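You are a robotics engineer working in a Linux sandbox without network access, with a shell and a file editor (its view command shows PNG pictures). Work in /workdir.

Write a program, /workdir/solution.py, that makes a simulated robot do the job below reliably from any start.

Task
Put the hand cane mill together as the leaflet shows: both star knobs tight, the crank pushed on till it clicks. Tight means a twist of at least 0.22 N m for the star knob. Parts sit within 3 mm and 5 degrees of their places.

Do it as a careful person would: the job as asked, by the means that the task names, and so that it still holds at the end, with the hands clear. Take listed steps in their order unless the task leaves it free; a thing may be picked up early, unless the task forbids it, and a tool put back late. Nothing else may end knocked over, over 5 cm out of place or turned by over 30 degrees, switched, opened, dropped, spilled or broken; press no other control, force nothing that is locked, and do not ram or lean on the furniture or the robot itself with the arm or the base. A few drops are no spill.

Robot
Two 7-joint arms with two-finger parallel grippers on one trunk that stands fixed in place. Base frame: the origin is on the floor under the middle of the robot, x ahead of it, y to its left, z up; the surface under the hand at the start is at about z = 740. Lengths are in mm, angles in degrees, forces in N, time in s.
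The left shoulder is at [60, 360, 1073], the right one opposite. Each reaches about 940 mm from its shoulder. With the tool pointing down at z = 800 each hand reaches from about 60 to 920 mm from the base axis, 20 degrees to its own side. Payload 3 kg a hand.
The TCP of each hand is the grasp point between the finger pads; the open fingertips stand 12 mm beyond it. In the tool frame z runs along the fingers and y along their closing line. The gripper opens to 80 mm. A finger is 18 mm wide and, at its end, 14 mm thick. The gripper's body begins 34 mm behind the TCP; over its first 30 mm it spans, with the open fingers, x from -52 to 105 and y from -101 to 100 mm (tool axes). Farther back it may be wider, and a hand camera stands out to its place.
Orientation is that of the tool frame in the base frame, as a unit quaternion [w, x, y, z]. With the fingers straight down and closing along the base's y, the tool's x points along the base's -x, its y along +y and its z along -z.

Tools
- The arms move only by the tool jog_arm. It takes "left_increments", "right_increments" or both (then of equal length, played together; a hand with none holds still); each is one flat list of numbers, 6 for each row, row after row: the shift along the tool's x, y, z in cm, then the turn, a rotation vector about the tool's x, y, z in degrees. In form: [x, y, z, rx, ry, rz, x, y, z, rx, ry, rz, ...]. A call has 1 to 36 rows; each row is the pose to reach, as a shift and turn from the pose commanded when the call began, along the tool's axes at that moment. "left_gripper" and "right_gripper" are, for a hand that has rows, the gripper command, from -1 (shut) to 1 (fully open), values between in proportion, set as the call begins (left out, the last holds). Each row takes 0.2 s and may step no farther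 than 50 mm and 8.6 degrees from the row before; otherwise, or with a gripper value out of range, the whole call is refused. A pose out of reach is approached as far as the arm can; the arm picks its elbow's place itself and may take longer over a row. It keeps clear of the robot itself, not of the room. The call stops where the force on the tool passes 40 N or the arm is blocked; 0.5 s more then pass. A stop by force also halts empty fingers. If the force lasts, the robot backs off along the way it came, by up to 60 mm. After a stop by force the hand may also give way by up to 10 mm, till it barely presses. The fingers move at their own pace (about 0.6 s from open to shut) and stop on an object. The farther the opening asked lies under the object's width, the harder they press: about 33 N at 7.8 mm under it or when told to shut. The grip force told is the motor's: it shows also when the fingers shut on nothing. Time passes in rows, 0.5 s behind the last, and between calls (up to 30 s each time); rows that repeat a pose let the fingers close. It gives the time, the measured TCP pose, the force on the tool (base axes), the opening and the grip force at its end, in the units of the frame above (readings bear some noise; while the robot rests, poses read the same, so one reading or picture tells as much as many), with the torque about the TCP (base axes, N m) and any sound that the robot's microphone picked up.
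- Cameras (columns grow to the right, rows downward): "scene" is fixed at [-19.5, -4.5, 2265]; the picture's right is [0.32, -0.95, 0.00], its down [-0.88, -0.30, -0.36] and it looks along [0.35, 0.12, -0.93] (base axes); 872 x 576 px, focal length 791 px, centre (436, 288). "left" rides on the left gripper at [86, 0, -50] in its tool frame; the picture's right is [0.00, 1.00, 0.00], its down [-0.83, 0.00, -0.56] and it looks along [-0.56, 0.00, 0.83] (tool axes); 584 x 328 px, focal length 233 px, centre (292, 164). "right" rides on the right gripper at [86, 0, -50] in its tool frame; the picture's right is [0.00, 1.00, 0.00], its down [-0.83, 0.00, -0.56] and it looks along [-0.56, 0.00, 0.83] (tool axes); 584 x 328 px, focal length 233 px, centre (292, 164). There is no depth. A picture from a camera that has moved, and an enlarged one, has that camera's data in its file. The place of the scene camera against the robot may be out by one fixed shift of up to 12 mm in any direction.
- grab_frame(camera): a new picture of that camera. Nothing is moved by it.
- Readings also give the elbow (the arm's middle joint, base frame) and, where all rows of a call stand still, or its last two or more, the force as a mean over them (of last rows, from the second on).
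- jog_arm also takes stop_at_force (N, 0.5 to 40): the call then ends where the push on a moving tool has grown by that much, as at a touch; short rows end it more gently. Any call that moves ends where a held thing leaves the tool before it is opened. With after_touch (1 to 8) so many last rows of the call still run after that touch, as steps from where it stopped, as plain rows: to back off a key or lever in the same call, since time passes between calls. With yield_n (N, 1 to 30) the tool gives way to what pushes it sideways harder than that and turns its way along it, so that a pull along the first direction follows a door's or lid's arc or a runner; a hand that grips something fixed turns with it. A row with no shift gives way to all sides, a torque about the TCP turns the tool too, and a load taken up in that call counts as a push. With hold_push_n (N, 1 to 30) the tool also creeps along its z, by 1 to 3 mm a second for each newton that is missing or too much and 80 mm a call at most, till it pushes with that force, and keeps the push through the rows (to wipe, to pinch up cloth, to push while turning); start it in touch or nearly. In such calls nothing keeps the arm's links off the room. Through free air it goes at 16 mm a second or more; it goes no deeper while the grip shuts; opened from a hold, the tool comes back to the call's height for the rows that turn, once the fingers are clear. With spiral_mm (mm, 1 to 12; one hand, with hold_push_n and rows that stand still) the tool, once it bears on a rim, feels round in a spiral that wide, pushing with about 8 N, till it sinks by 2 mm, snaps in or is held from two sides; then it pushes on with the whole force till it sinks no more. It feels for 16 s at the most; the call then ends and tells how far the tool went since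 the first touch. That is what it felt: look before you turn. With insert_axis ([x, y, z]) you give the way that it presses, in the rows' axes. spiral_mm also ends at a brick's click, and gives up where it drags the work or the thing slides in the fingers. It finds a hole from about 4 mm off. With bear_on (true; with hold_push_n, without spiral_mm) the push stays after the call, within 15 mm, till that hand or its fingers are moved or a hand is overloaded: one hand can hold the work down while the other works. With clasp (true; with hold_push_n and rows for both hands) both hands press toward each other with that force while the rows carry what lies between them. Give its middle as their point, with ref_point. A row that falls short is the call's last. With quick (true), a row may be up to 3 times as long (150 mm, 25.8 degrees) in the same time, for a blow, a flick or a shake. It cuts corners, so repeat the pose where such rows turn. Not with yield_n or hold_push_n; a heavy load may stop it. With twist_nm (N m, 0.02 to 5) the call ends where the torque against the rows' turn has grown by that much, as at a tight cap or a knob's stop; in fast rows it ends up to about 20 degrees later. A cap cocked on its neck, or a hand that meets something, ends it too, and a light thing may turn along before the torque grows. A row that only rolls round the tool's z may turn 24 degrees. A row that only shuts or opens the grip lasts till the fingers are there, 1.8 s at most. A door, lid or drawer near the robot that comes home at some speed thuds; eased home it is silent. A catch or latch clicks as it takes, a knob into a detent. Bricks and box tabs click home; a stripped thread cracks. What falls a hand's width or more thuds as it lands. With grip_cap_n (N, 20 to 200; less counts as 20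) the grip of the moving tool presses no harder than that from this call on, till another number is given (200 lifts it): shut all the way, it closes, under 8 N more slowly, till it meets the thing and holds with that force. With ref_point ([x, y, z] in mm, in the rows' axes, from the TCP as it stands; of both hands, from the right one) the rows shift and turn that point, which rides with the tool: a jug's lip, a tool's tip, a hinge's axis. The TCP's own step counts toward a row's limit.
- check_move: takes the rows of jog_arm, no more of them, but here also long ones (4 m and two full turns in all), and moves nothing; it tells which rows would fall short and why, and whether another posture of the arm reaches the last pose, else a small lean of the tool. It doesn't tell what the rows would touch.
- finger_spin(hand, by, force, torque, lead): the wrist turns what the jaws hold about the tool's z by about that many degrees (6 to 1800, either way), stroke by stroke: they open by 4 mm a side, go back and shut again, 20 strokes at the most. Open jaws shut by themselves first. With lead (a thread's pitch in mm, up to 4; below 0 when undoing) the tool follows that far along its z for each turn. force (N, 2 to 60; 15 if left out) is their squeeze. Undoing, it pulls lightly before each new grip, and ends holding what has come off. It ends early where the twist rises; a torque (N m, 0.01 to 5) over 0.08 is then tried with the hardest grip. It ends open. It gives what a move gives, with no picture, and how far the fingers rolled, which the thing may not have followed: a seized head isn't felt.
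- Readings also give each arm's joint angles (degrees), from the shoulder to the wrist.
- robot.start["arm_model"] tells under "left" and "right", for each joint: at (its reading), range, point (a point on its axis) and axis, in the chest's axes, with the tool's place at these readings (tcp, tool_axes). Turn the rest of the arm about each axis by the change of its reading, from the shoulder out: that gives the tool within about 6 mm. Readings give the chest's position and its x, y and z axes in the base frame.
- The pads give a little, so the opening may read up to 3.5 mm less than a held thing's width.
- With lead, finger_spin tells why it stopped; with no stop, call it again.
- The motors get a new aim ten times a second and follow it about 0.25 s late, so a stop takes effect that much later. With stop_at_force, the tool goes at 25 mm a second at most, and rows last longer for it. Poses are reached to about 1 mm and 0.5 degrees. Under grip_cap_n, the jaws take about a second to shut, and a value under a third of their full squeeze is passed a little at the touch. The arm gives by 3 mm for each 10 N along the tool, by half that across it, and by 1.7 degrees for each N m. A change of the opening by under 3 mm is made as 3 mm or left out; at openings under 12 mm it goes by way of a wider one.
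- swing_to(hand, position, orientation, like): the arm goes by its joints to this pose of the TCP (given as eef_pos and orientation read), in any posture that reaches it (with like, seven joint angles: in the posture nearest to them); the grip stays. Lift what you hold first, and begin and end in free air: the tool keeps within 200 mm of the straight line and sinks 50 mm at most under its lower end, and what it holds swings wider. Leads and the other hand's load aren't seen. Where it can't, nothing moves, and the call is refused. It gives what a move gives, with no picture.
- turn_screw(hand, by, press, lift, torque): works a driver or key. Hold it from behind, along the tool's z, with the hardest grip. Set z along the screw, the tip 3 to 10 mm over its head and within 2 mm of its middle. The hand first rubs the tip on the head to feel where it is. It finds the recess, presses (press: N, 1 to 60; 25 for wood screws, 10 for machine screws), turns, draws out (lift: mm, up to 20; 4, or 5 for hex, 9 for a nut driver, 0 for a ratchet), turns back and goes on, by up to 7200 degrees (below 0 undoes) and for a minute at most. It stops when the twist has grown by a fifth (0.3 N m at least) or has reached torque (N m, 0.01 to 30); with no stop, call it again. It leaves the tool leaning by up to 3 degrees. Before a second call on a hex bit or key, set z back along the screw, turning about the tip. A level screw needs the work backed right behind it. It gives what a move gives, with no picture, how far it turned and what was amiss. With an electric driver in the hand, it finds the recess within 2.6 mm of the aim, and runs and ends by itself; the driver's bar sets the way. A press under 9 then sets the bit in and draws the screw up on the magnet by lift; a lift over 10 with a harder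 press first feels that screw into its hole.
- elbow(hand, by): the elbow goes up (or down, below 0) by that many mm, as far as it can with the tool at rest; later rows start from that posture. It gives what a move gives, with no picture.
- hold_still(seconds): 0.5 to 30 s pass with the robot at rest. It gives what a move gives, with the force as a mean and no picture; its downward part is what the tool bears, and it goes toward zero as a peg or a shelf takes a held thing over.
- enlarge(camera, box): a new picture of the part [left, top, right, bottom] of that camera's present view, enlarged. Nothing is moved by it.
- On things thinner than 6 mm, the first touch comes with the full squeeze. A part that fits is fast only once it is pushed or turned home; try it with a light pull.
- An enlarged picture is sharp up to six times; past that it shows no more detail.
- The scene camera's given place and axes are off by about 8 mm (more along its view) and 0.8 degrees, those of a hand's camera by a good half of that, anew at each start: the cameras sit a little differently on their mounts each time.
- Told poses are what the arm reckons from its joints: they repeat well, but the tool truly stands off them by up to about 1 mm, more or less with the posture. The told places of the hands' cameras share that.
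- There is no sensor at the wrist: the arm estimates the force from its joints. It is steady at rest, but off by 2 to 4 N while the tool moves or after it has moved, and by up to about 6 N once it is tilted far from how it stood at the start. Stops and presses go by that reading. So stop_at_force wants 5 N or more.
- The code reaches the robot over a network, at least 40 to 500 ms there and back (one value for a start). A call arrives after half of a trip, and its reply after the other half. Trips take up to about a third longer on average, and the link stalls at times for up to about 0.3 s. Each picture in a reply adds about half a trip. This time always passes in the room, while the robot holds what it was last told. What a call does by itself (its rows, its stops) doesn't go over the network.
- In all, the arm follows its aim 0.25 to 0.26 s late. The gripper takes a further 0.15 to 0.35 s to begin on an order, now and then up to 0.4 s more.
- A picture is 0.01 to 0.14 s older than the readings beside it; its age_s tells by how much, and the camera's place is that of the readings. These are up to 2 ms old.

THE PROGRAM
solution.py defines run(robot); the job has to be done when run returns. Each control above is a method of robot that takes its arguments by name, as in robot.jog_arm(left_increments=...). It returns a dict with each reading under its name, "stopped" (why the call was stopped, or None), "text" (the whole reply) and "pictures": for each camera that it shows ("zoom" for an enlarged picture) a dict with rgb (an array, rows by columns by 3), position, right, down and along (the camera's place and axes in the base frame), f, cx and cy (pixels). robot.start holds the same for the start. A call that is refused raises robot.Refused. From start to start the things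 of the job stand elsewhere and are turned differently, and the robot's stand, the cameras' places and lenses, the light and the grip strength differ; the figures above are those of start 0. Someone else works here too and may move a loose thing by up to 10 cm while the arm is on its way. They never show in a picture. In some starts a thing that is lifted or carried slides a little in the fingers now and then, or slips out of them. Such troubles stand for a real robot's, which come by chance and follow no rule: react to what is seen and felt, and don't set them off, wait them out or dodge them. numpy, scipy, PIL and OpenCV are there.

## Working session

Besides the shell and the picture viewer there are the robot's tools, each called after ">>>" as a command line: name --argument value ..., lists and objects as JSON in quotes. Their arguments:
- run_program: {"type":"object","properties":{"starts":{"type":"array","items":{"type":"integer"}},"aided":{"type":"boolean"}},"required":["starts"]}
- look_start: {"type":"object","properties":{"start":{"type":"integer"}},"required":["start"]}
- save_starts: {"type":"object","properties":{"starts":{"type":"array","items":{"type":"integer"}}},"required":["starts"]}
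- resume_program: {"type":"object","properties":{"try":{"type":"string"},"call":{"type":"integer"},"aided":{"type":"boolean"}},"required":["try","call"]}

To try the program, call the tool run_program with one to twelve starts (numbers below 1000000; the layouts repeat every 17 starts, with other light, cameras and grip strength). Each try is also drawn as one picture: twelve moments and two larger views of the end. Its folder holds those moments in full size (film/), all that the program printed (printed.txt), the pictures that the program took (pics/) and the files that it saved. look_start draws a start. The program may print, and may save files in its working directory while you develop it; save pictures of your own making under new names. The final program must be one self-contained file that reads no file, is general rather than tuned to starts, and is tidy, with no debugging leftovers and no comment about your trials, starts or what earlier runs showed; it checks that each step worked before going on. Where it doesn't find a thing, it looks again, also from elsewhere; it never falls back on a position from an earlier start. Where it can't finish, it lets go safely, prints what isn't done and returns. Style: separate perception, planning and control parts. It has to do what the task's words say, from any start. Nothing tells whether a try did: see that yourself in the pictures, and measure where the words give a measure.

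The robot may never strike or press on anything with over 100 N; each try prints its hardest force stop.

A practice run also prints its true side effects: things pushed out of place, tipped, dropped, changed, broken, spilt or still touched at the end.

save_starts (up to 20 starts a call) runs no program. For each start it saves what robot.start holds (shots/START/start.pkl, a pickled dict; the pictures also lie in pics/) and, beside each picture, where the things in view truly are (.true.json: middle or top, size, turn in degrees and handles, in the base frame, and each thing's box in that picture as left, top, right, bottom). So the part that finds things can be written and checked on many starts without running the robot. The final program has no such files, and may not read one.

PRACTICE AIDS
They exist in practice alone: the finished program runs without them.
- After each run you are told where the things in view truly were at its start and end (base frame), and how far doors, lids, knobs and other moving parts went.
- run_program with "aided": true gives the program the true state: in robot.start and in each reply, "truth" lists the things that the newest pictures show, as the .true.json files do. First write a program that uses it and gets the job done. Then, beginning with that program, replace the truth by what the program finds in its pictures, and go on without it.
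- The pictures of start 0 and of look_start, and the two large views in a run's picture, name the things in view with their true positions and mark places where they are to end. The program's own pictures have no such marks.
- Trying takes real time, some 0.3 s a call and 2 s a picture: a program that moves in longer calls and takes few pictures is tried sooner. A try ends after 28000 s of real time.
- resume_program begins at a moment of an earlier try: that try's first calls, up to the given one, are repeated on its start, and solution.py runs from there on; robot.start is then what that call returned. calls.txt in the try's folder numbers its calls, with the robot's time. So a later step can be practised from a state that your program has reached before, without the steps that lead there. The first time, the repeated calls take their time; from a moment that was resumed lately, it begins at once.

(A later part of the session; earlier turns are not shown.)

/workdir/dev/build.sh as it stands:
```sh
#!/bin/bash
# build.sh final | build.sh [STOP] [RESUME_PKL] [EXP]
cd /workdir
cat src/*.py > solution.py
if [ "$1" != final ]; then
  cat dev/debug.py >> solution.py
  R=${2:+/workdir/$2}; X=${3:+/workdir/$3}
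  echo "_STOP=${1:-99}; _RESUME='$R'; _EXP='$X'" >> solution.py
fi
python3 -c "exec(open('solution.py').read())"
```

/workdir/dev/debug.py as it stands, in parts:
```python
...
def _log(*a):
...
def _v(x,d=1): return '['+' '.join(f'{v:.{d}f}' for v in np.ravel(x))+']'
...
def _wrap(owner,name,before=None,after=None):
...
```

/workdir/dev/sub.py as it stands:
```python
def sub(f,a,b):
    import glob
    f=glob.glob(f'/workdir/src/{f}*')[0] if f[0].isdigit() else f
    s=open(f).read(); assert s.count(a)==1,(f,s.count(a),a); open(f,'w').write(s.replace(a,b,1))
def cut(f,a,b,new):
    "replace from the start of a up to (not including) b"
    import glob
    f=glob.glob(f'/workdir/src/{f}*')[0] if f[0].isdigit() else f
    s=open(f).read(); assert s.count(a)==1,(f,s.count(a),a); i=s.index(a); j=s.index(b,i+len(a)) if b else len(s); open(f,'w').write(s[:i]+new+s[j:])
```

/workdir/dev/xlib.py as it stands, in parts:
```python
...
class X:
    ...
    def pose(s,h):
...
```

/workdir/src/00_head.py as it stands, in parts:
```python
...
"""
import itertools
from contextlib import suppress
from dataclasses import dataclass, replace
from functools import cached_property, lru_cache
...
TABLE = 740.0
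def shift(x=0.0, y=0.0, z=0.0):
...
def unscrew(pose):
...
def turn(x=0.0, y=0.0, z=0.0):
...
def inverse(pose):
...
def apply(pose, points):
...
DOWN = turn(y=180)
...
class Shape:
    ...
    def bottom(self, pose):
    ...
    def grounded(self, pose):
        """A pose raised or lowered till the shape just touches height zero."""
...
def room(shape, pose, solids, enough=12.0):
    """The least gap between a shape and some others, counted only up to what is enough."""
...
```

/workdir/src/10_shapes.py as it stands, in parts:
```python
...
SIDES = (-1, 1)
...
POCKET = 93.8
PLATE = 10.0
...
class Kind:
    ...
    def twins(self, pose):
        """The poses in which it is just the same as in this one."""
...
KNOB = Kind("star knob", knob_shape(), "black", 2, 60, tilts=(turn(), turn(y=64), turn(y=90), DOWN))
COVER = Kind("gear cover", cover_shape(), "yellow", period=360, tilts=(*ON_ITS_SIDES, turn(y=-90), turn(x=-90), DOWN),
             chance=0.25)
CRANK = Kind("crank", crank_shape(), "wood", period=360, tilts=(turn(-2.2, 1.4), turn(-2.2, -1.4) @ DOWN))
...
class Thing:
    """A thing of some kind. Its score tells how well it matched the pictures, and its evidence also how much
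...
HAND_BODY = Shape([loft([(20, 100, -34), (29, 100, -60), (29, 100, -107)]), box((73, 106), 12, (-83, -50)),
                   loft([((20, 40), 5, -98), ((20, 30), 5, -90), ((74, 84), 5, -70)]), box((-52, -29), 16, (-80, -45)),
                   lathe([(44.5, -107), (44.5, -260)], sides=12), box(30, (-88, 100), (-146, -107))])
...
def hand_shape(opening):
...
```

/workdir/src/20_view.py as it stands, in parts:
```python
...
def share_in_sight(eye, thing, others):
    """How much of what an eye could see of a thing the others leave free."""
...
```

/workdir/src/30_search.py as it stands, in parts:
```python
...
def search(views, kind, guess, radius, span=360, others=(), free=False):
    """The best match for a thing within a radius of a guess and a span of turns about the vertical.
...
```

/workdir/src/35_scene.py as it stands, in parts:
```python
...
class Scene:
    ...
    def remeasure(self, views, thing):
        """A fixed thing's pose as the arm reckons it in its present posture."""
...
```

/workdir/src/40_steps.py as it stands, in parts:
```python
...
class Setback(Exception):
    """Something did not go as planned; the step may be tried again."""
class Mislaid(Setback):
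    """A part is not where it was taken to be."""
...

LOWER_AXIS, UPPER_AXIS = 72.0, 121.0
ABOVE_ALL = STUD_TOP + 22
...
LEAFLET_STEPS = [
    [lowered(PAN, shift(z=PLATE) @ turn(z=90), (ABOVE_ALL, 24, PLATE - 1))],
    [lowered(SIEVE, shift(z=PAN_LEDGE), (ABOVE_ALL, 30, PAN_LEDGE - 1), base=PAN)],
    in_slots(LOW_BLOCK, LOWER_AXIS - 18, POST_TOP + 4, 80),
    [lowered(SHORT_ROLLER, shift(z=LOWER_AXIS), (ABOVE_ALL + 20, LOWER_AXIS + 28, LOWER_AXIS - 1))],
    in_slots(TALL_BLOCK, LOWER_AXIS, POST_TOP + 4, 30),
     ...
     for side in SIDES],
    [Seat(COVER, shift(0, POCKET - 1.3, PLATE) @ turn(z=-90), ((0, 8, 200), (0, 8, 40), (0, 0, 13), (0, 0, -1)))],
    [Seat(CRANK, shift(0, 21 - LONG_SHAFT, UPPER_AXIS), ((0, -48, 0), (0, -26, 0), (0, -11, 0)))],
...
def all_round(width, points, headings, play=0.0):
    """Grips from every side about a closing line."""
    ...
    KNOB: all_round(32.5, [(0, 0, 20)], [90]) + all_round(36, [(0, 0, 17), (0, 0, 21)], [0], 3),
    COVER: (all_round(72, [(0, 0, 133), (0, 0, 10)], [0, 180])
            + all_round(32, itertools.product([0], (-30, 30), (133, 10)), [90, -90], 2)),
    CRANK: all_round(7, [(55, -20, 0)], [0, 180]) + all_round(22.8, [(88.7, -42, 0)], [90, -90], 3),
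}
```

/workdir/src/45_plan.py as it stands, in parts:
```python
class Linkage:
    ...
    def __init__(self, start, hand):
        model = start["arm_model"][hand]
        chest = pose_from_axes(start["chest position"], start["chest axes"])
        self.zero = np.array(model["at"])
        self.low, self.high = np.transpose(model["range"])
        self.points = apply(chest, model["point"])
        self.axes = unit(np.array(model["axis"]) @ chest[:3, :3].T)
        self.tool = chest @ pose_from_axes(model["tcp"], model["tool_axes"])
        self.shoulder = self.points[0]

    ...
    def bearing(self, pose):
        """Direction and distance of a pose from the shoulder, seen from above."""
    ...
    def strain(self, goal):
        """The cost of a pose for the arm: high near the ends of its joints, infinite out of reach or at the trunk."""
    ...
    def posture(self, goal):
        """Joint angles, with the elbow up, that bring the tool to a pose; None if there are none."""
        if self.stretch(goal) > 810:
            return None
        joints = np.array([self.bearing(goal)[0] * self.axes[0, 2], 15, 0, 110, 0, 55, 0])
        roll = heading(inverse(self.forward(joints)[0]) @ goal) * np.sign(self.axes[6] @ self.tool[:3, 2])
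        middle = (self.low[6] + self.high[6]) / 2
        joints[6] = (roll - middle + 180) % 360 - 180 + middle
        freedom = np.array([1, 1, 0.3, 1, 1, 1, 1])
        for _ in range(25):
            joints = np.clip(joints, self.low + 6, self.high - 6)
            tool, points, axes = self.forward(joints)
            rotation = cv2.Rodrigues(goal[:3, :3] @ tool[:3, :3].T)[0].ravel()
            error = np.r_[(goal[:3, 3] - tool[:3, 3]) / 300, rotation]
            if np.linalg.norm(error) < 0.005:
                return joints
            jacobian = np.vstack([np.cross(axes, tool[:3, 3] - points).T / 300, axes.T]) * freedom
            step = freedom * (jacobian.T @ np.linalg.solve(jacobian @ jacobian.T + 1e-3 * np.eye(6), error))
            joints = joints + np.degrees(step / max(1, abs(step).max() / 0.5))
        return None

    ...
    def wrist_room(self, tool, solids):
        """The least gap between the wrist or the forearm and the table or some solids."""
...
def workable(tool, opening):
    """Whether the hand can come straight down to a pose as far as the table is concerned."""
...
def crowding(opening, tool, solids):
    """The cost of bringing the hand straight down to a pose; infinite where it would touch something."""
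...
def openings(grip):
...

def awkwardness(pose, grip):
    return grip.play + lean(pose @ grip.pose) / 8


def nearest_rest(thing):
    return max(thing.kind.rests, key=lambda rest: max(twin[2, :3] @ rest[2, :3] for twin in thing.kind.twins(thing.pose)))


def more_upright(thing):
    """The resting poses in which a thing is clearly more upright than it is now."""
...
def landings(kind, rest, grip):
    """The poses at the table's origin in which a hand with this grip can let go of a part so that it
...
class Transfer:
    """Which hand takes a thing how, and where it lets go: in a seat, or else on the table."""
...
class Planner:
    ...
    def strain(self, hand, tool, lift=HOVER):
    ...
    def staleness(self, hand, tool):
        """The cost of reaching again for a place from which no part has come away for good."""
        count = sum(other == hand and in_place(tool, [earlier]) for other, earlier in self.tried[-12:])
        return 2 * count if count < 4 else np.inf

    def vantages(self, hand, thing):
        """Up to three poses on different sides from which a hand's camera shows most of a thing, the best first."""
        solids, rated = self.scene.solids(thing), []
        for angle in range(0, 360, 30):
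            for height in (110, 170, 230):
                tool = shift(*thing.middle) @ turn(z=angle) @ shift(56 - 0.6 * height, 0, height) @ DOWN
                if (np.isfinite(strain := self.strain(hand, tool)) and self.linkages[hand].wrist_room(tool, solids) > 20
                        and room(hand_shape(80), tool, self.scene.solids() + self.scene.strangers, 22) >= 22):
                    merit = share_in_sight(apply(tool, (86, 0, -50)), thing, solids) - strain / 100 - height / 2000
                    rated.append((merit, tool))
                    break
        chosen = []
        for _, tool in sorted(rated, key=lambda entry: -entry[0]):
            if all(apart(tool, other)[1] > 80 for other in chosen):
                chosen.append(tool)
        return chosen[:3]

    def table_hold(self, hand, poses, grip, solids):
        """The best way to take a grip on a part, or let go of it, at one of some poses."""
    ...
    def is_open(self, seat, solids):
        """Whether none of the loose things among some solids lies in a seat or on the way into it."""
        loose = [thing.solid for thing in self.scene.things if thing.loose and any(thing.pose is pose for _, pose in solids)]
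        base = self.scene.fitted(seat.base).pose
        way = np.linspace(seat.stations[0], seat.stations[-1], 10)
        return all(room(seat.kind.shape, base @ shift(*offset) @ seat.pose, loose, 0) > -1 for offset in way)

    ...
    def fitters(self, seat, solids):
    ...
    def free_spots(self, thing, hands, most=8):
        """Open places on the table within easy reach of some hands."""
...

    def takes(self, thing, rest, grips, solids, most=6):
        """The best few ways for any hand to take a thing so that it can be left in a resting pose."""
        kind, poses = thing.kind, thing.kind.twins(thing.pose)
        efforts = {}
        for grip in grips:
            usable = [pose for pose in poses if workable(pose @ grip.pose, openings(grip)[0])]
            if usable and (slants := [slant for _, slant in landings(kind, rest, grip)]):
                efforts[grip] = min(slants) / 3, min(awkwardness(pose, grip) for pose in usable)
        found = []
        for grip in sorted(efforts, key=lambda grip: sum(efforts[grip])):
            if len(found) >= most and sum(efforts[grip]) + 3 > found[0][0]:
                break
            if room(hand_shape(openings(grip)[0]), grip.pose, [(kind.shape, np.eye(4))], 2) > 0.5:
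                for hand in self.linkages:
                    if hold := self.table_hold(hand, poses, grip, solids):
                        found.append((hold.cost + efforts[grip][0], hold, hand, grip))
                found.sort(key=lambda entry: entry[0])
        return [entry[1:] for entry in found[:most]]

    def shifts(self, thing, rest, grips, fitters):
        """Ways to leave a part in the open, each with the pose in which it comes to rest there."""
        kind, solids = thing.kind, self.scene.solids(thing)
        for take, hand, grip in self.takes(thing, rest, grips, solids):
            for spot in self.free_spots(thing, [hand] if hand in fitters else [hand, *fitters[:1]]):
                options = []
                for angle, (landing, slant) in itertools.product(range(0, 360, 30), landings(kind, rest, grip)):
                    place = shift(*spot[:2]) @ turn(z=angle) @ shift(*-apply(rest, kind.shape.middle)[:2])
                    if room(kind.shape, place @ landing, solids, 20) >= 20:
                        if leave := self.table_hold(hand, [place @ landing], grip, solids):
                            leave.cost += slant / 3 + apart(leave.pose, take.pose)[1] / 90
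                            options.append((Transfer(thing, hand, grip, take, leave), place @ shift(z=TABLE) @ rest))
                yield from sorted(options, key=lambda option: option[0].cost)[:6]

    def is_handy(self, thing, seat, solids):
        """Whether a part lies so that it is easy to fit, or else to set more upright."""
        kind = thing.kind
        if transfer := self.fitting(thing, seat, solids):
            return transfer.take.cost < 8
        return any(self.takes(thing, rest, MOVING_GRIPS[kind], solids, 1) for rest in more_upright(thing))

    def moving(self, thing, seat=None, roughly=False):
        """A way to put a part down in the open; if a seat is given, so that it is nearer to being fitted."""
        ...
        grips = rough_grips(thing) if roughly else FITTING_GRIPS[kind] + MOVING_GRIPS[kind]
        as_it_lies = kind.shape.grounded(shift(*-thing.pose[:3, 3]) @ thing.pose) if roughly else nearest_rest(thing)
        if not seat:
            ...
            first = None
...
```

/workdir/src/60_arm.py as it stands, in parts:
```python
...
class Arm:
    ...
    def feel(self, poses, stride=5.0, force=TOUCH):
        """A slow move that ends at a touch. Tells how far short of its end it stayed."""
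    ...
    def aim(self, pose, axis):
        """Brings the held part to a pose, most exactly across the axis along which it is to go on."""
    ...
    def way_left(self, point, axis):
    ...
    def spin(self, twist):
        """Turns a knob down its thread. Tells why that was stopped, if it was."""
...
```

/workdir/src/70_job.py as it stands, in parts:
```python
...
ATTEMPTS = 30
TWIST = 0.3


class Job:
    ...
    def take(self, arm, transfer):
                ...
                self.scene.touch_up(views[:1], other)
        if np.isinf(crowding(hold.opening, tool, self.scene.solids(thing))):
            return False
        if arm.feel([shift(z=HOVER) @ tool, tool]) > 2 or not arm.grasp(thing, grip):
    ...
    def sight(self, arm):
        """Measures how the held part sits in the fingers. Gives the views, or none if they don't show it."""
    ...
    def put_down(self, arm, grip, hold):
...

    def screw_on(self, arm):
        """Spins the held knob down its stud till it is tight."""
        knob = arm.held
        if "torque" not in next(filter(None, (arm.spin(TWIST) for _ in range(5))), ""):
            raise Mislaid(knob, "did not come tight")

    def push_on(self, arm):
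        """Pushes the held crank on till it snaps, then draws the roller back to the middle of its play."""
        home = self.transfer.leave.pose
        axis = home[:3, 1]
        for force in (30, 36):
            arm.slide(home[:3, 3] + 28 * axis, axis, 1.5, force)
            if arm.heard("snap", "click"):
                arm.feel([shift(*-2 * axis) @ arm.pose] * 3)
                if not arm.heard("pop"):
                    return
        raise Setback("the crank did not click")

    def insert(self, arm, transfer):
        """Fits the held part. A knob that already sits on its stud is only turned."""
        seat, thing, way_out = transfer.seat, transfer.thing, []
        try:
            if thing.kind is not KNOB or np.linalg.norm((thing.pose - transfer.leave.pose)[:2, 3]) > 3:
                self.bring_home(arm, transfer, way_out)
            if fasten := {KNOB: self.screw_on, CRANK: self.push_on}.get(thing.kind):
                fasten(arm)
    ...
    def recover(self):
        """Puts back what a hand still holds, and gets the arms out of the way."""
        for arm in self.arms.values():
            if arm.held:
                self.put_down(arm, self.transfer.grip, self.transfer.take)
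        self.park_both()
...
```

```bash
cd /workdir && cp -r src dev/src_v3 && cat > /tmp/e.py <<'EOF'
from sub import *
sub('00','import itertools\n','import itertools\nimport re\n')
sub('40','shift(0, POCKET - 1.3, PLATE) @ turn(z=-90), ((0, 8, 200), (0, 8, 40), (0, 0, 13), (0, 0, -1)))]','shift(0, POCKET, PLATE) @ turn(z=-90), ((0, 8, 200), (0, 8, 40), (0, 0, 16)))]')
cut('40','    COVER: (all_round(72','    CRANK: all_round(7,','''    COVER: (all_round(72, itertools.product([0], [0], (133, 10, 72)), [0, 180])
            + all_round(32, itertools.product([0], (-30, 30), (133, 10, 72)), [90, -90], 2)
            + all_round(2, itertools.product([9], (-35, 35), (110, 25, 72)), [0, 180], 6)),
''')
sub('45','''        self.low, self.high = np.transpose(model["range"])
''','''        self.low, self.high = np.transpose(model["range"])
        self.least, self.most = self.low + (6, 6, 6, 27, 6, 6, 6), self.high - 6
''')
sub('45','np.clip(joints, self.low + 6, self.high - 6)','np.clip(joints, self.least, self.most)')
sub('45','''def awkwardness(pose, grip):''','''def lets_by(kind, pose, grip):
    """Whether the open hand can come straight down to a grip without touching the part itself."""
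    hand = hand_shape(openings(grip)[0])
    return all(room(hand, shift(z=height) @ pose @ grip.pose, [(kind.shape, pose)], 2) > 0.5 for height in (0, 20, 45))


def awkwardness(pose, grip):''')
cut('45','    def vantages(self, hand, thing):','        chosen = []','''    def vantages(self, hand, thing):
        """Up to three poses on different sides from which a hand's camera shows most of a thing, the best first."""
        linkage, solids, rated = self.linkages[hand], self.scene.solids(thing), []
        facing = shift(*thing.middle) @ turn(z=linkage.bearing(thing.pose)[0])
        for angle in range(0, 360, 30):
            for slant, height in itertools.product((0, 25, 45), (110, 170, 230)):
                tool = facing @ turn(y=-slant) @ turn(z=angle) @ shift(56 - 0.6 * height, 0, height) @ DOWN
                if (np.isfinite(strain := self.strain(hand, tool)) and linkage.wrist_room(tool, solids) > 20
                        and HAND_BODY.bottom(tool) > TABLE + 40
                        and room(hand_shape(80), tool, self.scene.solids() + self.scene.strangers, 22) >= 22):
                    effort = strain / 100 + height / 2000 + slant / 100
                    rated.append((share_in_sight(apply(tool, (86, 0, -50)), thing, solids) - effort, tool))
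                    break
''')
cut('45','    def takes(self, thing, rest, grips, solids, most=6):','    def is_handy(','''    def takes(self, thing, rest, grips, solids, most=6):
        """The best few ways for any hand to take a thing so that it can be left in a resting pose."""
        kind, poses = thing.kind, thing.kind.twins(thing.pose)
        prospects, found = [], []
        for grip in grips:
            usable = [pose for pose in poses if workable(pose @ grip.pose, openings(grip)[0])]
            if usable and (slants := [slant for _, slant in landings(kind, rest, grip)]):
                prospects.append((min(slants) / 3, min(awkwardness(pose, grip) for pose in usable), grip, usable))
        for tipping, effort, grip, usable in sorted(prospects, key=lambda entry: sum(entry[:2])):
            if len(found) >= most and tipping + effort + 3 > found[0][0]:
                break
            if any(lets_by(kind, landing, grip) for landing, _ in landings(kind, rest, grip)):
                usable = [pose for pose in usable if lets_by(kind, pose, grip)]
                for hand in self.linkages:
                    if hold := self.table_hold(hand, usable, grip, solids):
                        found.append((hold.cost + tipping, hold, hand, grip))
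                found.sort(key=lambda entry: entry[0])
        return [entry[1:] for entry in found[:most]]

    def leaves(self, thing, rest, hands, grip):
        """Ways for the first of some hands to leave a part in the open, where all of them reach it,
        each with the pose in which it comes to rest there."""
        kind, solids = thing.kind, self.scene.solids(thing)
        ways = [(landing, slant) for landing, slant in landings(kind, rest, grip) if lets_by(kind, landing, grip)]
        for spot in self.free_spots(thing, hands):
            options = []
            for angle, (landing, slant) in itertools.product(range(0, 360, 30), ways):
                place = shift(*spot[:2]) @ turn(z=angle) @ shift(*-apply(rest, kind.shape.middle)[:2])
                if room(kind.shape, place @ landing, solids, 20) >= 20:
                    if leave := self.table_hold(hands[0], [place @ landing], grip, solids):
                        leave.cost += slant / 3
                        options.append((leave, place @ shift(z=TABLE) @ rest))
            yield from sorted(options, key=lambda option: option[0].cost)[:6]

    def shifts(self, thing, rest, grips, fitters):
        """Ways to move a part into the open, each with the pose in which it comes to rest there."""
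        for take, hand, grip in self.takes(thing, rest, grips, self.scene.solids(thing)):
            for leave, settled in self.leaves(thing, rest, [hand] if hand in fitters else [hand, *fitters[:1]], grip):
                yield Transfer(thing, hand, grip, take, leave), settled

    def refuge(self, transfer):
        """Where to put down a part that did not get to its goal: where it came from, or else in the open."""
        thing, hand, grip, origin = transfer.thing, transfer.hand, transfer.grip, transfer.take.pose
        hold = self.table_hold(hand, [origin], grip, self.scene.solids(thing))
        hold = hold or next(self.leaves(thing, as_it_lies(thing.kind, origin), [hand], grip), [transfer.take])[0]
        self.tried.append((hand, hold.pose @ grip.pose))
        return hold

''')
cut('45','        as_it_lies = kind.shape.grounded','        return None\n\n    def clearing','''        same = as_it_lies(kind, thing.pose) if roughly else nearest_rest(thing)
        if not seat:
            return next(self.shifts(thing, same, grips, fitters), [None])[0]
        for rest in [same] if roughly else [*more_upright(thing), same]:
            first = None
            for transfer, settled in itertools.islice(self.shifts(thing, rest, grips, fitters), 30 * bool(fitters)):
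                if self.is_handy(Thing(kind, settled), seat, solids):
                    return transfer
                first = first or transfer
            if first and rest is not same:
                return first
''')
sub('45','def nearest_rest(thing):','''def as_it_lies(kind, pose):
    return kind.shape.grounded(shift(*-pose[:3, 3]) @ pose)


def nearest_rest(thing):''')
sub('45','np.linspace(seat.stations[0], seat.stations[-1], 10)','np.linspace(seat.stations[0], (0, 0, 0), 10)')
sub('45','return 2 * count if count < 4 else np.inf','return 2 * count if count < 5 else np.inf')
sub('70','TWIST = 0.3\n','TWIST, TIGHT_TWIST = 0.45, 0.3\n')
sub('70','''        if np.isinf(crowding(hold.opening, tool, self.scene.solids(thing))):
''','''        if np.isinf(crowding(hold.opening, tool, self.scene.solids(thing)) + self.planner.strain(arm.hand, tool)):
''')
cut('70','    def screw_on(self, arm):','    def push_on(','''    def screw_on(self, arm):
        """Spins the held knob down its stud till it is tight."""
        knob = arm.held
        stopped = next(filter(None, (arm.spin(TWIST) for _ in range(5))), "")
        slip = re.search(r"at about ([\\d.]+) N m", stopped)
        if not (float(slip[1]) >= TIGHT_TWIST if slip else "torque" in stopped):
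            raise Mislaid(knob, "did not come tight")

    def tuck_in(self, arm):
        """Dips one corner of the held cover into its pocket, slides it against the rim and stands the cover up."""
        for side in SIDES * 2:
            views = self.sight(arm)
            if not views:
                break
            home = self.scene.remeasure(views, self.scene.frame) @ self.transfer.seat.pose
            over, *way_in = tucking(home, side)
            arm.aim(over, home[:3, 2])
            arm.feel([pose @ inverse(arm.within) for pose in way_in], 2.5)
            if abs(arm.way_left(home[:3, 3], home[:3, 2])) < 2.5:
                return
            arm.feel([shift(z=12) @ arm.pose])
        raise Setback("the gear cover did not go into its pocket")

''')
sub('70','{KNOB: self.screw_on, CRANK: self.push_on}','{KNOB: self.screw_on, COVER: self.tuck_in, CRANK: self.push_on}')
sub('40','''LOWER_AXIS, UPPER_AXIS = 72.0, 121.0''','''def tucking(home, side):
    """The poses by which the cover goes into its pocket, with a back corner first."""
    corner = shift(-16, 36 * side)
    stages = [(2.2, 13, 1), (2.2, 3.8, 1), (2.2, 3.8, 1), (-2.8, 3.8, 1), (-2.8, 3.8, 1), (-2.6, 3.8, 0.7),
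              (-2.4, 3.8, 0.35), (-2.2, 3.8, 0), (-2.2, 3, 0), (0, -1, 0), (0, -1, 0)]
    return [home @ corner @ shift(inward, -side * inward, height) @ turn(-2.5 * side * tilt, -6 * tilt) @ inverse(corner)
            for inward, height, tilt in stages]


LOWER_AXIS, UPPER_AXIS = 72.0, 121.0''')
EOF
dev/py /tmp/e.py && ls runs/027_start{6,7,8}/state* | grep state10; bash dev/build.sh && (time dev/py dev/p2.py 1 own 10)
```

```text
runs/027_start6/state10_c461.pkl
runs/027_start7/state10_c505.pkl
runs/027_start8/state10_c421.pkl
gear c 0 s 5 [672 548] l2 0s
gear c 0 s 6 [710 553] l2 0s
gear c 1 s 10 [752 596] [gea:l7 w72 t30>60] l2 0s
gear c 1 s 9 [406 494] [gea:l6 w72 t30>60] l3 0s
gear c 2 s 4 [595 521] [gea:l10 w32 t30>60] l2 0s
gear c 2 s 4 [747 613] [gea:l8 w32 t30>60] l4 0s
gear c 3 s 11 [544 720] [gea:l6 w72 t30>60] l6 0s
gear c 3 s 3 [824 710] [gea:l6 w72 t30>60] l3 0s
gear c 4 s 8 [859 657] [gea:l8 w32 t30>60] l2 0s
gear c 4 s 6 [796 545] [gea:l18 w32 t24>60] l3 0s
gear c 5 s 11 [678 634] [gea:l10 w72 t60>30] [gea:l6 w72 t30>60] l2 1s
gear c 5 s 9 [383 419] [gea:r7 w72 t36>54] [gea:l6 w72 t30>60] l4 1s
real	0m4.781s
user	0m4.628s
sys	0m0.050s
```

```bash
cd /workdir && cat > /tmp/e.py <<'EOF'
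from sub import *
sub('70','self.put_down(arm, self.transfer.grip, self.transfer.take)','self.put_down(arm, self.transfer.grip, self.planner.refuge(self.transfer))')
sub('70','"""Puts back what a hand still holds,','"""Puts down what a hand still holds,')
EOF
dev/py /tmp/e.py; cat > dev/x2.py <<'EOF'
LEAFLET_STEPS[:]=[LEAFLET_STEPS[10]]
_old=Job.tuck_in
def _tuck(job,arm):
    for i in range(4):
        _old(job,arm); _log('TUCKED',i,_v(unscrew(inverse(job.transfer.leave.pose)@arm.held.pose)))
        job.sight(arm); _log('SEEN',i,_v(unscrew(inverse(job.transfer.leave.pose)@arm.held.pose)))
        if i<3:
            p=arm.pose; arm.feel([shift(z=30)@p,shift(5*(i-1),8,60)@p]); arm.feel([shift(z=16)@p])
Job.tuck_in=_tuck
_wrap(globals(),'tucking',lambda h,s:_log('TRY',s))
EOF
bash dev/build.sh 99 "" dev/x2.py
```

```text
(no output)
```

>>> run_program --starts '[5,6,7,8,10,0]' --aided true

```text
start 5: the program ran to its end; ended at 203 s after 115 calls; force stops 0; side effects: none; picture: runs/028_start5/film.png
truly, at the start (base frame, mm): juice pan middle [407.0, 314.0, 752.0], turned 125.0 degrees; pulp sieve middle [537.0, 515.0, 750.0], turned 32.0 degrees; low bearing block middle [528.0, -3.0, 749.0], turned -8.0 degrees; tall bearing block middle [675.0, -38.0, 764.0], turned 178.0 degrees; pinned bearing block middle [710.0, 65.0, 755.0], turned 165.0 degrees; rubber buffer middle [631.0, 29.0, 748.0], turned 146.0 degrees; low bearing block middle [604.0, -65.0, 749.0], turned 88.0 degrees; tall bearing block middle [867.0, -307.0, 764.0], turned 164.0 degrees; pinned bearing block middle [452.0, 177.0, 755.0], turned 9.0 degrees; rubber buffer middle [456.0, -191.0, 748.0], turned -116.0 degrees; short roller middle [694.0, 396.0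, 776.0], turned 21.0 degrees; long roller middle [777.0, 413.0, 776.0], turned 21.0 degrees; bridge plate middle [794.0, 143.0, 759.0], turned -73.0 degrees; gear cover middle [721.0, 572.0, 811.0], turned -115.0 degrees; star knob middle [844.0, -8.0, 754.0], turned 26.0 degrees; star knob middle [480.0, -253.0, 754.0], turned -118.0 degrees
truly, at the end (base frame, mm): juice pan middle [407.0, 314.0, 752.0], turned 125.0 degrees; pulp sieve middle [537.0, 515.0, 750.0], turned 32.0 degrees; low bearing block middle [528.0, -3.0, 749.0], turned -8.0 degrees; tall bearing block middle [675.0, -38.0, 764.0], turned 178.0 degrees; pinned bearing block middle [710.0, 65.0, 755.0], turned 165.0 degrees; rubber buffer middle [631.0, 29.0, 748.0], turned 146.0 degrees; low bearing block middle [604.0, -65.0, 749.0], turned 88.0 degrees; tall bearing block middle [867.0, -307.0, 764.0], turned 164.0 degrees; pinned bearing block middle [452.0, 177.0, 755.0], turned 9.0 degrees; rubber buffer middle [456.0, -191.0, 748.0], turned -116.0 degrees; short roller middle [694.0, 396.0, 776.0], turned 21.0 degrees; long roller middle [777.0, 413.0, 776.0], turned 21.0 degrees; bridge plate middle [794.0, 143.0, 759.0], turned -73.0 degrees; gear cover middle [616.0, 271.0, 821.0], turned -86.0 degrees; star knob middle [844.0, -8.0, 754.0], turned 26.0 degrees; star knob middle [480.0, -253.0, 754.0], turned -118.0 degrees
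The mill is put together.
filled 1 cpu 21 wall 210 rss 192

start 6: the program ran to its end; ended at 193 s after 110 calls; force stops 0; side effects: none; picture: runs/028_start6/film.png
truly, at the start (base frame, mm): juice pan middle [428.0, 331.0, 752.0], turned -37.0 degrees; pulp sieve middle [447.0, 506.0, 750.0], turned 90.0 degrees; low bearing block middle [827.0, -97.0, 749.0], turned 106.0 degrees; tall bearing block middle [427.0, -37.0, 764.0], turned -62.0 degrees; pinned bearing block middle [768.0, 117.0, 755.0], turned -87.0 degrees; rubber buffer middle [556.0, -152.0, 748.0], turned -41.0 degrees; low bearing block middle [570.0, -97.0, 749.0], turned 168.0 degrees; tall bearing block middle [630.0, -334.0, 764.0], turned -154.0 degrees; pinned bearing block middle [437.0, -228.0, 755.0], turned 79.0 degrees; rubber buffer middle [565.0, -383.0, 748.0], turned -62.0 degrees; short roller middle [661.0, 290.0, 776.0], turned -9.0 degrees; long roller middle [741.0, 263.0, 776.0], turned -9.0 degrees; bridge plate middle [758.0, 4.0, 759.0], turned -85.0 degrees; gear cover middle [717.0, 554.0, 811.0], turned 118.0 degrees; star knob middle [692.0, -75.0, 754.0], turned -152.0 degrees; star knob middle [674.0, -186.0, 754.0], turned 6.0 degrees
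truly, at the end (base frame, mm): juice pan middle [428.0, 331.0, 752.0], turned -37.0 degrees; pulp sieve middle [447.0, 506.0, 750.0], turned 90.0 degrees; low bearing block middle [827.0, -97.0, 749.0], turned 106.0 degrees; tall bearing block middle [427.0, -37.0, 764.0], turned -62.0 degrees; pinned bearing block middle [768.0, 117.0, 755.0], turned -87.0 degrees; rubber buffer middle [556.0, -152.0, 748.0], turned -41.0 degrees; low bearing block middle [570.0, -97.0, 749.0], turned 168.0 degrees; tall bearing block middle [630.0, -334.0, 764.0], turned -154.0 degrees; pinned bearing block middle [437.0, -228.0, 755.0], turned 79.0 degrees; rubber buffer middle [565.0, -383.0, 748.0], turned -62.0 degrees; short roller middle [661.0, 290.0, 776.0], turned -9.0 degrees; long roller middle [741.0, 263.0, 776.0], turned -9.0 degrees; bridge plate middle [758.0, 4.0, 759.0], turned -85.0 degrees; gear cover middle [585.0, 142.0, 821.0], turned -85.0 degrees; star knob middle [692.0, -75.0, 754.0], turned -152.0 degrees; star knob middle [674.0, -186.0, 754.0], turned 6.0 degrees
The mill is put together.
filled 1 cpu 21 wall 200 rss 191

start 7: the program ran to its end; ended at 183 s after 108 calls; force stops 0; side effects: none; picture: runs/028_start7/film.png
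truly, at the start (base frame, mm): juice pan middle [439.0, 226.0, 752.0], turned 17.0 degrees; pulp sieve middle [685.0, 520.0, 750.0], turned -71.0 degrees; low bearing block middle [505.0, -106.0, 749.0], turned 118.0 degrees; tall bearing block middle [634.0, -236.0, 764.0], turned 61.0 degrees; pinned bearing block middle [535.0, -452.0, 755.0], turned -138.0 degrees; rubber buffer middle [803.0, -204.0, 748.0], turned 17.0 degrees; low bearing block middle [773.0, -128.0, 749.0], turned -68.0 degrees; tall bearing block middle [625.0, -120.0, 764.0], turned -142.0 degrees; pinned bearing block middle [800.0, 49.0, 755.0], turned 168.0 degrees; rubber buffer middle [498.0, -183.0, 748.0], turned -122.0 degrees; short roller middle [639.0, 290.0, 776.0], turned 6.0 degrees; long roller middle [724.0, 285.0, 776.0], turned 6.0 degrees; bridge plate middle [739.0, -3.0, 759.0], turned -88.0 degrees; gear cover middle [697.0, 119.0, 811.0], turned -14.0 degrees; star knob middle [664.0, -53.0, 754.0], turned -121.0 degrees; star knob middle [487.0, -307.0, 754.0], turned 146.0 degrees
truly, at the end (base frame, mm): juice pan middle [439.0, 226.0, 752.0], turned 17.0 degrees; pulp sieve middle [685.0, 520.0, 750.0], turned -71.0 degrees; low bearing block middle [505.0, -106.0, 749.0], turned 118.0 degrees; tall bearing block middle [634.0, -236.0, 764.0], turned 61.0 degrees; pinned bearing block middle [535.0, -452.0, 755.0], turned -138.0 degrees; rubber buffer middle [803.0, -204.0, 748.0], turned 17.0 degrees; low bearing block middle [773.0, -128.0, 749.0], turned -68.0 degrees; tall bearing block middle [625.0, -120.0, 764.0], turned -142.0 degrees; pinned bearing block middle [800.0, 49.0, 755.0], turned 168.0 degrees; rubber buffer middle [498.0, -183.0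, 748.0], turned -122.0 degrees; short roller middle [639.0, 290.0, 776.0], turned 6.0 degrees; long roller middle [724.0, 285.0, 776.0], turned 6.0 degrees; bridge plate middle [739.0, -3.0, 759.0], turned -88.0 degrees; gear cover middle [574.0, 143.0, 821.0], turned -88.0 degrees; star knob middle [664.0, -53.0, 754.0], turned -121.0 degrees; star knob middle [487.0, -307.0, 754.0], turned 146.0 degrees
The mill is put together.
filled 1 cpu 22 wall 193 rss 193

start 8: the program ran to its end; ended at 1798 s after 963 calls; force stops 0; side effects: none; picture: runs/028_start8/film.png
truly, at the start (base frame, mm): juice pan middle [526.0, 415.0, 752.0], turned 153.0 degrees; pulp sieve middle [606.0, 627.0, 750.0], turned -25.0 degrees; low bearing block middle [618.0, -42.0, 749.0], turned -173.0 degrees; tall bearing block middle [752.0, 224.0, 764.0], turned 156.0 degrees; pinned bearing block middle [503.0, 51.0, 755.0], turned -136.0 degrees; rubber buffer middle [596.0, -122.0, 748.0], turned -9.0 degrees; low bearing block middle [648.0, 38.0, 749.0], turned 19.0 degrees; tall bearing block middle [391.0, -95.0, 764.0], turned 46.0 degrees; pinned bearing block middle [435.0, 277.0, 755.0], turned -105.0 degrees; rubber buffer middle [342.0, 7.0, 748.0], turned -42.0 degrees; short roller middle [651.0, 454.0, 776.0], turned 6.0 degrees; long roller middle [736.0, 450.0, 776.0], turned 6.0 degrees; bridge plate middle [759.0, 112.0, 759.0], turned -101.0 degrees; gear cover middle [791.0, 638.0, 811.0], turned 158.0 degrees; star knob middle [564.0, 88.0, 754.0], turned 168.0 degrees; star knob middle [703.0, -61.0, 754.0], turned 99.0 degrees
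truly, at the end (base frame, mm): juice pan middle [526.0, 415.0, 752.0], turned 153.0 degrees; pulp sieve middle [606.0, 627.0, 750.0], turned -25.0 degrees; low bearing block middle [618.0, -42.0, 749.0], turned -173.0 degrees; tall bearing block middle [752.0, 224.0, 764.0], turned 156.0 degrees; pinned bearing block middle [503.0, 51.0, 755.0], turned -136.0 degrees; rubber buffer middle [596.0, -122.0, 748.0], turned -9.0 degrees; low bearing block middle [648.0, 38.0, 749.0], turned 19.0 degrees; tall bearing block middle [391.0, -95.0, 764.0], turned 46.0 degrees; pinned bearing block middle [435.0, 277.0, 755.0], turned -105.0 degrees; rubber buffer middle [342.0, 7.0, 748.0], turned -42.0 degrees; short roller middle [651.0, 454.0, 776.0], turned 6.0 degrees; long roller middle [736.0, 450.0, 776.0], turned 6.0 degrees; bridge plate middle [759.0, 112.0, 759.0], turned -101.0 degrees; gear cover middle [590.0, 285.0, 821.0], turned -89.0 degrees; star knob middle [564.0, 88.0, 754.0], turned 168.0 degrees; star knob middle [703.0, -61.0, 754.0], turned 99.0 degrees
The mill is put together.
filled 1 cpu 60 wall 1669 rss 194

start 10: the program ran to its end; ended at 228 s after 110 calls; force stops 0; side effects: none; picture: runs/028_start10/film.png
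truly, at the start (base frame, mm): juice pan middle [366.0, 216.0, 752.0], turned 161.0 degrees; pulp sieve middle [414.0, 492.0, 750.0], turned -74.0 degrees; low bearing block middle [635.0, 89.0, 749.0], turned -89.0 degrees; tall bearing block middle [685.0, 304.0, 764.0], turned 10.0 degrees; pinned bearing block middle [641.0, -314.0, 755.0], turned -174.0 degrees; rubber buffer middle [406.0, -70.0, 748.0], turned -53.0 degrees; low bearing block middle [622.0, -127.0, 749.0], turned -179.0 degrees; tall bearing block middle [527.0, -215.0, 764.0], turned 175.0 degrees; pinned bearing block middle [646.0, 25.0, 755.0], turned 89.0 degrees; rubber buffer middle [725.0, 1.0, 748.0], turned -100.0 degrees; short roller middle [605.0, 440.0, 776.0], turned 31.0 degrees; long roller middle [684.0, 472.0, 776.0], turned 31.0 degrees; bridge plate middle [741.0, 135.0, 759.0], turned -87.0 degrees; gear cover middle [724.0, 636.0, 811.0], turned 97.0 degrees; star knob middle [808.0, -169.0, 754.0], turned -124.0 degrees; star knob middle [450.0, -328.0, 754.0], turned 137.0 degrees
truly, at the end (base frame, mm): juice pan middle [366.0, 216.0, 752.0], turned 161.0 degrees; pulp sieve middle [414.0, 492.0, 750.0], turned -74.0 degrees; low bearing block middle [635.0, 89.0, 749.0], turned -89.0 degrees; tall bearing block middle [685.0, 304.0, 764.0], turned 10.0 degrees; pinned bearing block middle [641.0, -314.0, 755.0], turned -174.0 degrees; rubber buffer middle [406.0, -70.0, 748.0], turned -53.0 degrees; low bearing block middle [622.0, -127.0, 749.0], turned -179.0 degrees; tall bearing block middle [527.0, -215.0, 764.0], turned 175.0 degrees; pinned bearing block middle [646.0, 25.0, 755.0], turned 89.0 degrees; rubber buffer middle [725.0, 1.0, 748.0],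 turned -100.0 degrees; short roller middle [605.0, 440.0, 776.0], turned 31.0 degrees; long roller middle [684.0, 472.0, 776.0], turned 31.0 degrees; bridge plate middle [741.0, 135.0, 759.0], turned -87.0 degrees; gear cover middle [533.0, 291.0, 821.0], turned -84.0 degrees; star knob middle [808.0, -169.0, 754.0], turned -124.0 degrees; star knob middle [450.0, -328.0, 754.0], turned 137.0 degrees
The mill is put together.
filled 1 cpu 22 wall 223 rss 189

start 0: the program ran to its end; ended at 216 s after 127 calls; force stops 0; side effects: none; picture: runs/028_start0/film.png
truly, at the start (base frame, mm): juice pan middle [355.0, 92.0, 752.0], turned -100.0 degrees; pulp sieve middle [699.0, 691.0, 750.0], turned 119.0 degrees; low bearing block middle [416.0, 286.0, 749.0], turned -148.0 degrees; tall bearing block middle [520.0, 62.0, 764.0], turned -121.0 degrees; pinned bearing block middle [437.0, -145.0, 755.0], turned -140.0 degrees; rubber buffer middle [770.0, -267.0, 748.0], turned 6.0 degrees; low bearing block middle [690.0, -298.0, 749.0], turned 11.0 degrees; tall bearing block middle [511.0, -70.0, 764.0], turned -82.0 degrees; pinned bearing block middle [672.0, 2.0, 755.0], turned -128.0 degrees; rubber buffer middle [711.0, -63.0, 748.0], turned -178.0 degrees; short roller middle [658.0, 440.0, 776.0], turned 11.0 degrees; long roller middle [743.0, 443.0, 776.0], turned 11.0 degrees; bridge plate middle [709.0, 127.0, 759.0], turned -102.0 degrees; gear cover middle [389.0, 418.0, 811.0], turned 13.0 degrees; star knob middle [542.0, -226.0, 754.0], turned 87.0 degrees; star knob middle [594.0, 35.0, 754.0], turned -92.0 degrees
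truly, at the end (base frame, mm): juice pan middle [355.0, 92.0, 752.0], turned -100.0 degrees; pulp sieve middle [699.0, 691.0, 750.0], turned 119.0 degrees; low bearing block middle [416.0, 286.0, 749.0], turned -148.0 degrees; tall bearing block middle [520.0, 62.0, 764.0], turned -121.0 degrees; pinned bearing block middle [437.0, -145.0, 755.0], turned -140.0 degrees; rubber buffer middle [770.0, -267.0, 748.0], turned 6.0 degrees; low bearing block middle [690.0, -298.0, 749.0], turned 11.0 degrees; tall bearing block middle [511.0, -70.0, 764.0], turned -82.0 degrees; pinned bearing block middle [672.0, 2.0, 755.0], turned -128.0 degrees; rubber buffer middle [711.0, -63.0, 748.0], turned -178.0 degrees; short roller middle [658.0, 440.0, 776.0], turned 11.0 degrees; long roller middle [743.0, 443.0, 776.0], turned 11.0 degrees; bridge plate middle [709.0, 127.0, 759.0], turned -102.0 degrees; gear cover middle [554.0, 296.0, 821.0], turned -93.0 degrees; star knob middle [542.0, -226.0, 754.0], turned 87.0 degrees; star knob middle [594.0, 35.0, 754.0], turned -92.0 degrees
The mill is put together.
filled 1 cpu 23 wall 227 rss 193
```

```bash
cd /workdir && for s in 5 6 7 10 0; do echo "== $s"; grep -E "TRY|SEEN|SETB" runs/028_start$s/log.txt | tr '\n' ' ' | cut -c1-600; echo; done; grep -E "TRY|SEEN|SETB|PLAN" runs/028_start8/log.txt | tr '\n' ' ' | cut -c1-1800; echo; grep -n "TRY" runs/028_start8/log.txt | head -3; sed -n 45,85p runs/028_start8/log.txt | cut -c1-220
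```

```text
== 5
TRY -1 SEEN 0 [0.9 -1.4 -0.3 0.1 -0.4 0.1] TRY -1 SEEN 1 [1.5 -0.8 -0.1 -0.1 -0.4 -0.1] TRY -1 SEEN 2 [1.3 -1.1 -0.1 0.0 -0.5 0.1] TRY -1 SEEN 3 [1.4 -1.0 -0.5 -0.1 -0.4 -0.1] 

== 6
TRY -1 SEEN 0 [1.0 -0.8 0.6 0.1 -0.4 0.2] TRY -1 SEEN 1 [1.1 -0.7 0.8 -0.3 -0.5 0.1] TRY -1 SEEN 2 [1.2 -0.4 0.7 -0.1 0.1 -0.1] TRY -1 SEEN 3 [1.3 -0.0 0.4 0.3 -0.2 -0.1] 

== 7
TRY -1 SEEN 0 [1.7 -0.3 0.1 0.0 -0.3 0.3] TRY -1 SEEN 1 [1.7 -0.2 -0.4 0.1 -0.5 -0.0] TRY -1 SEEN 2 [1.5 0.0 -0.4 -0.1 -0.2 -0.1] TRY -1 SEEN 3 [1.5 -0.1 -0.4 0.1 -0.3 -0.0] 

== 10
TRY -1 SEEN 0 [1.4 -1.0 -0.4 0.1 -0.5 0.1] TRY -1 SEEN 1 [1.4 0.4 -0.8 0.2 0.1 0.1] TRY -1 SEEN 2 [1.3 -0.4 -0.3 -0.2 -0.5 0.1] TRY -1 SEEN 3 [1.4 -0.1 -0.5 0.1 -0.3 0.2] 

== 0
TRY -1 SEEN 0 [1.0 -0.3 -0.6 0.1 -0.3 0.2] TRY -1 SEEN 1 [0.8 0.5 -0.5 0.1 -0.2 0.1] TRY -1 SEEN 2 [0.4 -0.3 -0.8 0.0 0.0 -0.1] TRY -1 SEEN 3 [0.7 -0.2 -0.4 0.0 -0.1 -0.2] 

PLAN gear cover left MOVE from [790 638] to [390 600 740] cost 2+3 w 72 lean 0 PLAN gear cover left seat from [390 600] to [590 287 749] cost 7+0 w 72 lean 0 TRY -1 TRY 1 TRY -1 TRY 1 !! SETBACK the gear cover did not go into its pocket PLAN gear cover left seat from [390 600] to [590 287 749] cost 10+0 w 72 lean 0 TRY -1 TRY 1 TRY -1 TRY 1 !! SETBACK the gear cover did not go into its pocket PLAN gear cover left seat from [390 599] to [590 287 749] cost 12+0 w 72 lean 0 TRY -1 TRY 1 TRY -1 TRY 1 !! SETBACK the gear cover did not go into its pocket PLAN gear cover left seat from [389 600] to [590 287 749] cost 14+0 w 72 lean 0 TRY -1 TRY 1 TRY -1 TRY 1 !! SETBACK the gear cover did not go into its pocket PLAN gear cover left seat from [389 600] to [590 287 749] cost 16+0 w 72 lean 0 TRY -1 TRY 1 TRY -1 TRY 1 !! SETBACK the gear cover did not go into its pocket PLAN gear cover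 left seat from [390 600] to [590 287 749] cost 5+0 w 72 lean 0 TRY -1 TRY 1 TRY -1 TRY 1 !! SETBACK the gear cover did not go into its pocket PLAN gear cover left seat from [391 601] to [590 287 749] cost 5+0 w 72 lean 0 TRY -1 TRY 1 TRY -1 TRY 1 !! SETBACK the gear cover did not go into its pocket PLAN gear cover left seat from [391 601] to [590 287 749] cost 9+0 w 72 lean 0 TRY -1 TRY 1 TRY -1 TRY 1 !! SETBACK the gear cover did not go into its pocket PLAN gear cover left seat from [393 601] to [590 287 749] cost 9+0 w 72 lean 0 TRY -1 TRY 1 TRY -1 TRY 1 !! SETBACK the gear cover did not go into its pocket PLAN gear cover left seat from [394 600] to [590 287 749] cost 9+0 w 72 lean 0 TRY -1 TRY 1 !! SETBACK the gear cover did not go into its pocket PLAN gear cover left MOVE from [394 601] to [420 -270 740] cost 3+2 w 72 lean 0 PLAN gear cover left seat from [420 -270] to [590 287 749] cost 2+0 w 

58:TRY -1
68:TRY 1
76:TRY -1
  74 138s l jog_a n1 {'grip_cap_n': 200, 'gripper': -1.0} [395.9 603.3 885.7] F [1 -1 1] M [-0.08 0.11 0.01] w 72.9 q [-3 -2 -33 153 -2 29 -180] 
  75 140s l jog_a n5  [395.2 603.9 950.8] F [2 1 -5] M [-0.15 0.17 -0.16] w 72.9 q [-6 -13 -32 151 -10 41 -174] 
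  76 144s l jog_a n15  [589.1 301.0 1094.6] F [3 1 -2] M [-0.14 0.28 0.04] w 72.9 q [10 -4 -3 119 0 64 -82] 
held gear c 0.41 [-0.2 -0.2 0.1 0.2 -0.5 0.0] truth-est [0.4 0.8 0.1] tilt 0 <7>
remeasure frame True [-0.2 -0.0 -0.0 -0.0 0.0 0.0]
  78 145s l jog_a n2 {'stop_at_force': 8.0} [589.6 301.8 1095.5] F [1 -0 -3] M [-0.04 -0.03 -0.07] w 72.9 q [10 -4 -3 119 -1 64 -81] 
  79 152s l jog_a n33 {'stop_at_force': 8.0} [590.3 302.1 935.8] F [0 0 -3] M [-0.05 -0.12 0.17] w 72.9 q [9 8 -3 130 -0 41 -82] 
held gear c 0.46 [-0.2 -0.1 0.1 -0.1 0.4 0.0] truth-est [0.6 0.9 0.9] tilt 1 <8>
remeasure frame True [-0.5 -0.5 -0.0 0.0 -0.0 -0.0]
  81 154s l jog_a n2 {'stop_at_force': 8.0} [588.9 301.5 934.7] F [2 0 -3] M [0.01 0.13 0.10] w 72.9 q [9 8 -3 130 0 41 -83] 
  82 157s l jog_a n10 {'stop_at_force': 8.0} [589.1 293.5 911.9] F [2 -0 -1] M [-0.01 0.11 0.10] w 72.9 q [9 11 -2 131 1 38 -82] 
held gear c 0.36 [-0.1 -0.1 0.1 -0.1 0.2 0.0] truth-est [0.8 1.1 0.7] tilt 0 <9>
remeasure frame True [-0.5 -0.7 -0.1 -0.0 -0.0 -0.0]
TRY -1
  84 159s l jog_a n4 {'stop_at_force': 8.0} [585.3 307.0 910.4] F [1 -0 -2] M [-0.03 -0.02 0.10] w 72.9 q [6 10 -1 134 11 34 -92] 
  85 160s l jog_a n1 {'stop_at_force': 8.0} [585.4 306.1 910.3] F [2 -0 -3] M [-0.02 0.12 0.11] w 72.9 q [6 10 -1 134 10 34 -92] 
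  86 160s l jog_a n1 {'stop_at_force': 8.0} [584.0 305.9 910.5] F [2 -1 -3] M [0.07 0.21 0.08] w 72.9 q [6 9 -1 134 10 34 -92] 
  87 161s l jog_a n1 {'stop_at_force': 8.0} [585.5 307.2 909.9] F [1 -1 -3] M [0.03 0.13 0.07] w 72.9 q [6 10 -1 134 10 34 -92] 
  88 162s l jog_a n1 {'stop_at_force': 8.0} [585.2 306.0 909.4] F [1 -1 -3] M [0.00 0.13 0.07] w 72.9 q [6 10 -1 134 10 34 -92] 
  89 167s l jog_a n23 {'stop_at_force': 8.0} [586.7 296.9 903.8] F [1 1 -0] M [-0.25 0.03 -0.13] w 72.9 q [9 12 -2 131 2 37 -83] ## {'stopped': "stopped in row 20 (left hand): TOUCH"}
  90 168s l jog_a n3 {'stop_at_force': 8.0} [585.6 297.8 913.5] F [2 -0 -3] M [-0.06 0.12 -0.15] w 72.9 q [9 10 -2 131 1 38 -83] 
held gear c 0.35 [0.1 0.0 0.8 -0.7 -2.4 0.1] truth-est [0.6 0.5 1.6] tilt 3 <10>
remeasure frame True [-0.5 -0.7 -0.0 -0.0 -0.0 -0.0]
TRY 1
  92 170s l jog_a n4 {'stop_at_force': 8.0} [593.4 306.2 911.7] F [1 0 -3] M [-0.10 0.06 0.01] w 72.9 q [6 12 -2 128 7 43 -88] 
  93 171s l jog_a n1 {'stop_at_force': 8.0} [594.3 307.3 910.9] F [1 1 -2] M [-0.22 0.00 -0.05] w 72.9 q [6 13 -2 128 7 43 -89] 
  94 172s l jog_a n1 {'stop_at_force': 8.0} [593.3 307.2 911.5] F [1 0 -3] M [-0.04 0.05 -0.07] w 72.9 q [6 12 -2 128 7 43 -89] 
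  95 176s l jog_a n23 {'stop_at_force': 8.0} [592.6 299.9 902.5] F [-3 1 -0] M [-0.13 0.40 -0.07] w 72.7 q [10 13 -3 128 -1 41 -81] ## {'stopped': "stopped in row 18 (left hand): TOUCH"}
  96 177s l jog_a n3 {'stop_at_force': 8.0} [593.3 299.6 912.8] F [0 1 -2] M [-0.08 0.10 -0.16] w 72.7 q [10 12 -3 129 -1 41 -81] 
held gear c 0.32 [0.2 -0.1 -0.0 -0.4 -2.2 0.1] truth-est [0.3 0.9 1.5] tilt 4 <11>
remeasure frame True [-0.6 -0.6 -0.0 -0.0 -0.0 0.0]
TRY -1
  98 179s l jog_a n4 {'stop_at_force': 8.0} [584.9 306.0 911.5] F [2 0 -3] M [0.05 0.08 0.00] w 72.7 q [8 10 -2 132 3 36 -85] 
  99 180s l jog_a n1 {'stop_at_force': 8.0} [586.2 307.1 910.7] F [1 0 -2] M [-0.02 0.02 0.02] w 72.7 q [8 10 -2 132 3 36 -85] 
  100 181s l jog_a n1 {'stop_at_force': 8.0} [586.9 306.4 911.3] F [1 1 -3] M [-0.11 0.02 0.04] w 72.7 q [8 10 -2 132 3 36 -85] 
  101 182s l jog_a n1 {'stop_at_force': 8.0} [586.4 306.9 911.1] F [1 1 -4] M [-0.06 0.02 0.00] w 72.7 q [8 10 -2 132 3 36 -85] 
  102 187s l jog_a n23 {'stop_at_force': 8.0} [587.1 296.1 901.9] F [2 -1 -3] M [0.07 0.01 -0.12] w 72.7 q [11 12 -3 130 -5 39 -77] ## {'stopped': "stopped in row 21 (left hand): TOUCH"}
  103 188s l jog_a n3 {'stop_at_force': 8.0} [586.4 296.0 912.7] F [2 1 -5] M [-0.06 0.12 -0.25] w 72.7 q [11 11 -3 130 -5 41 -77] 
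held gear c 0.34 [-0.1 -0.0 0.0 -0.5 -1.4 -0.0] truth-est [0.6 -0.1 1.4] tilt 3 <12>
remeasure frame True [-0.3 -0.7 -0.0 -0.0 -0.0 -0.0]
TRY 1
```

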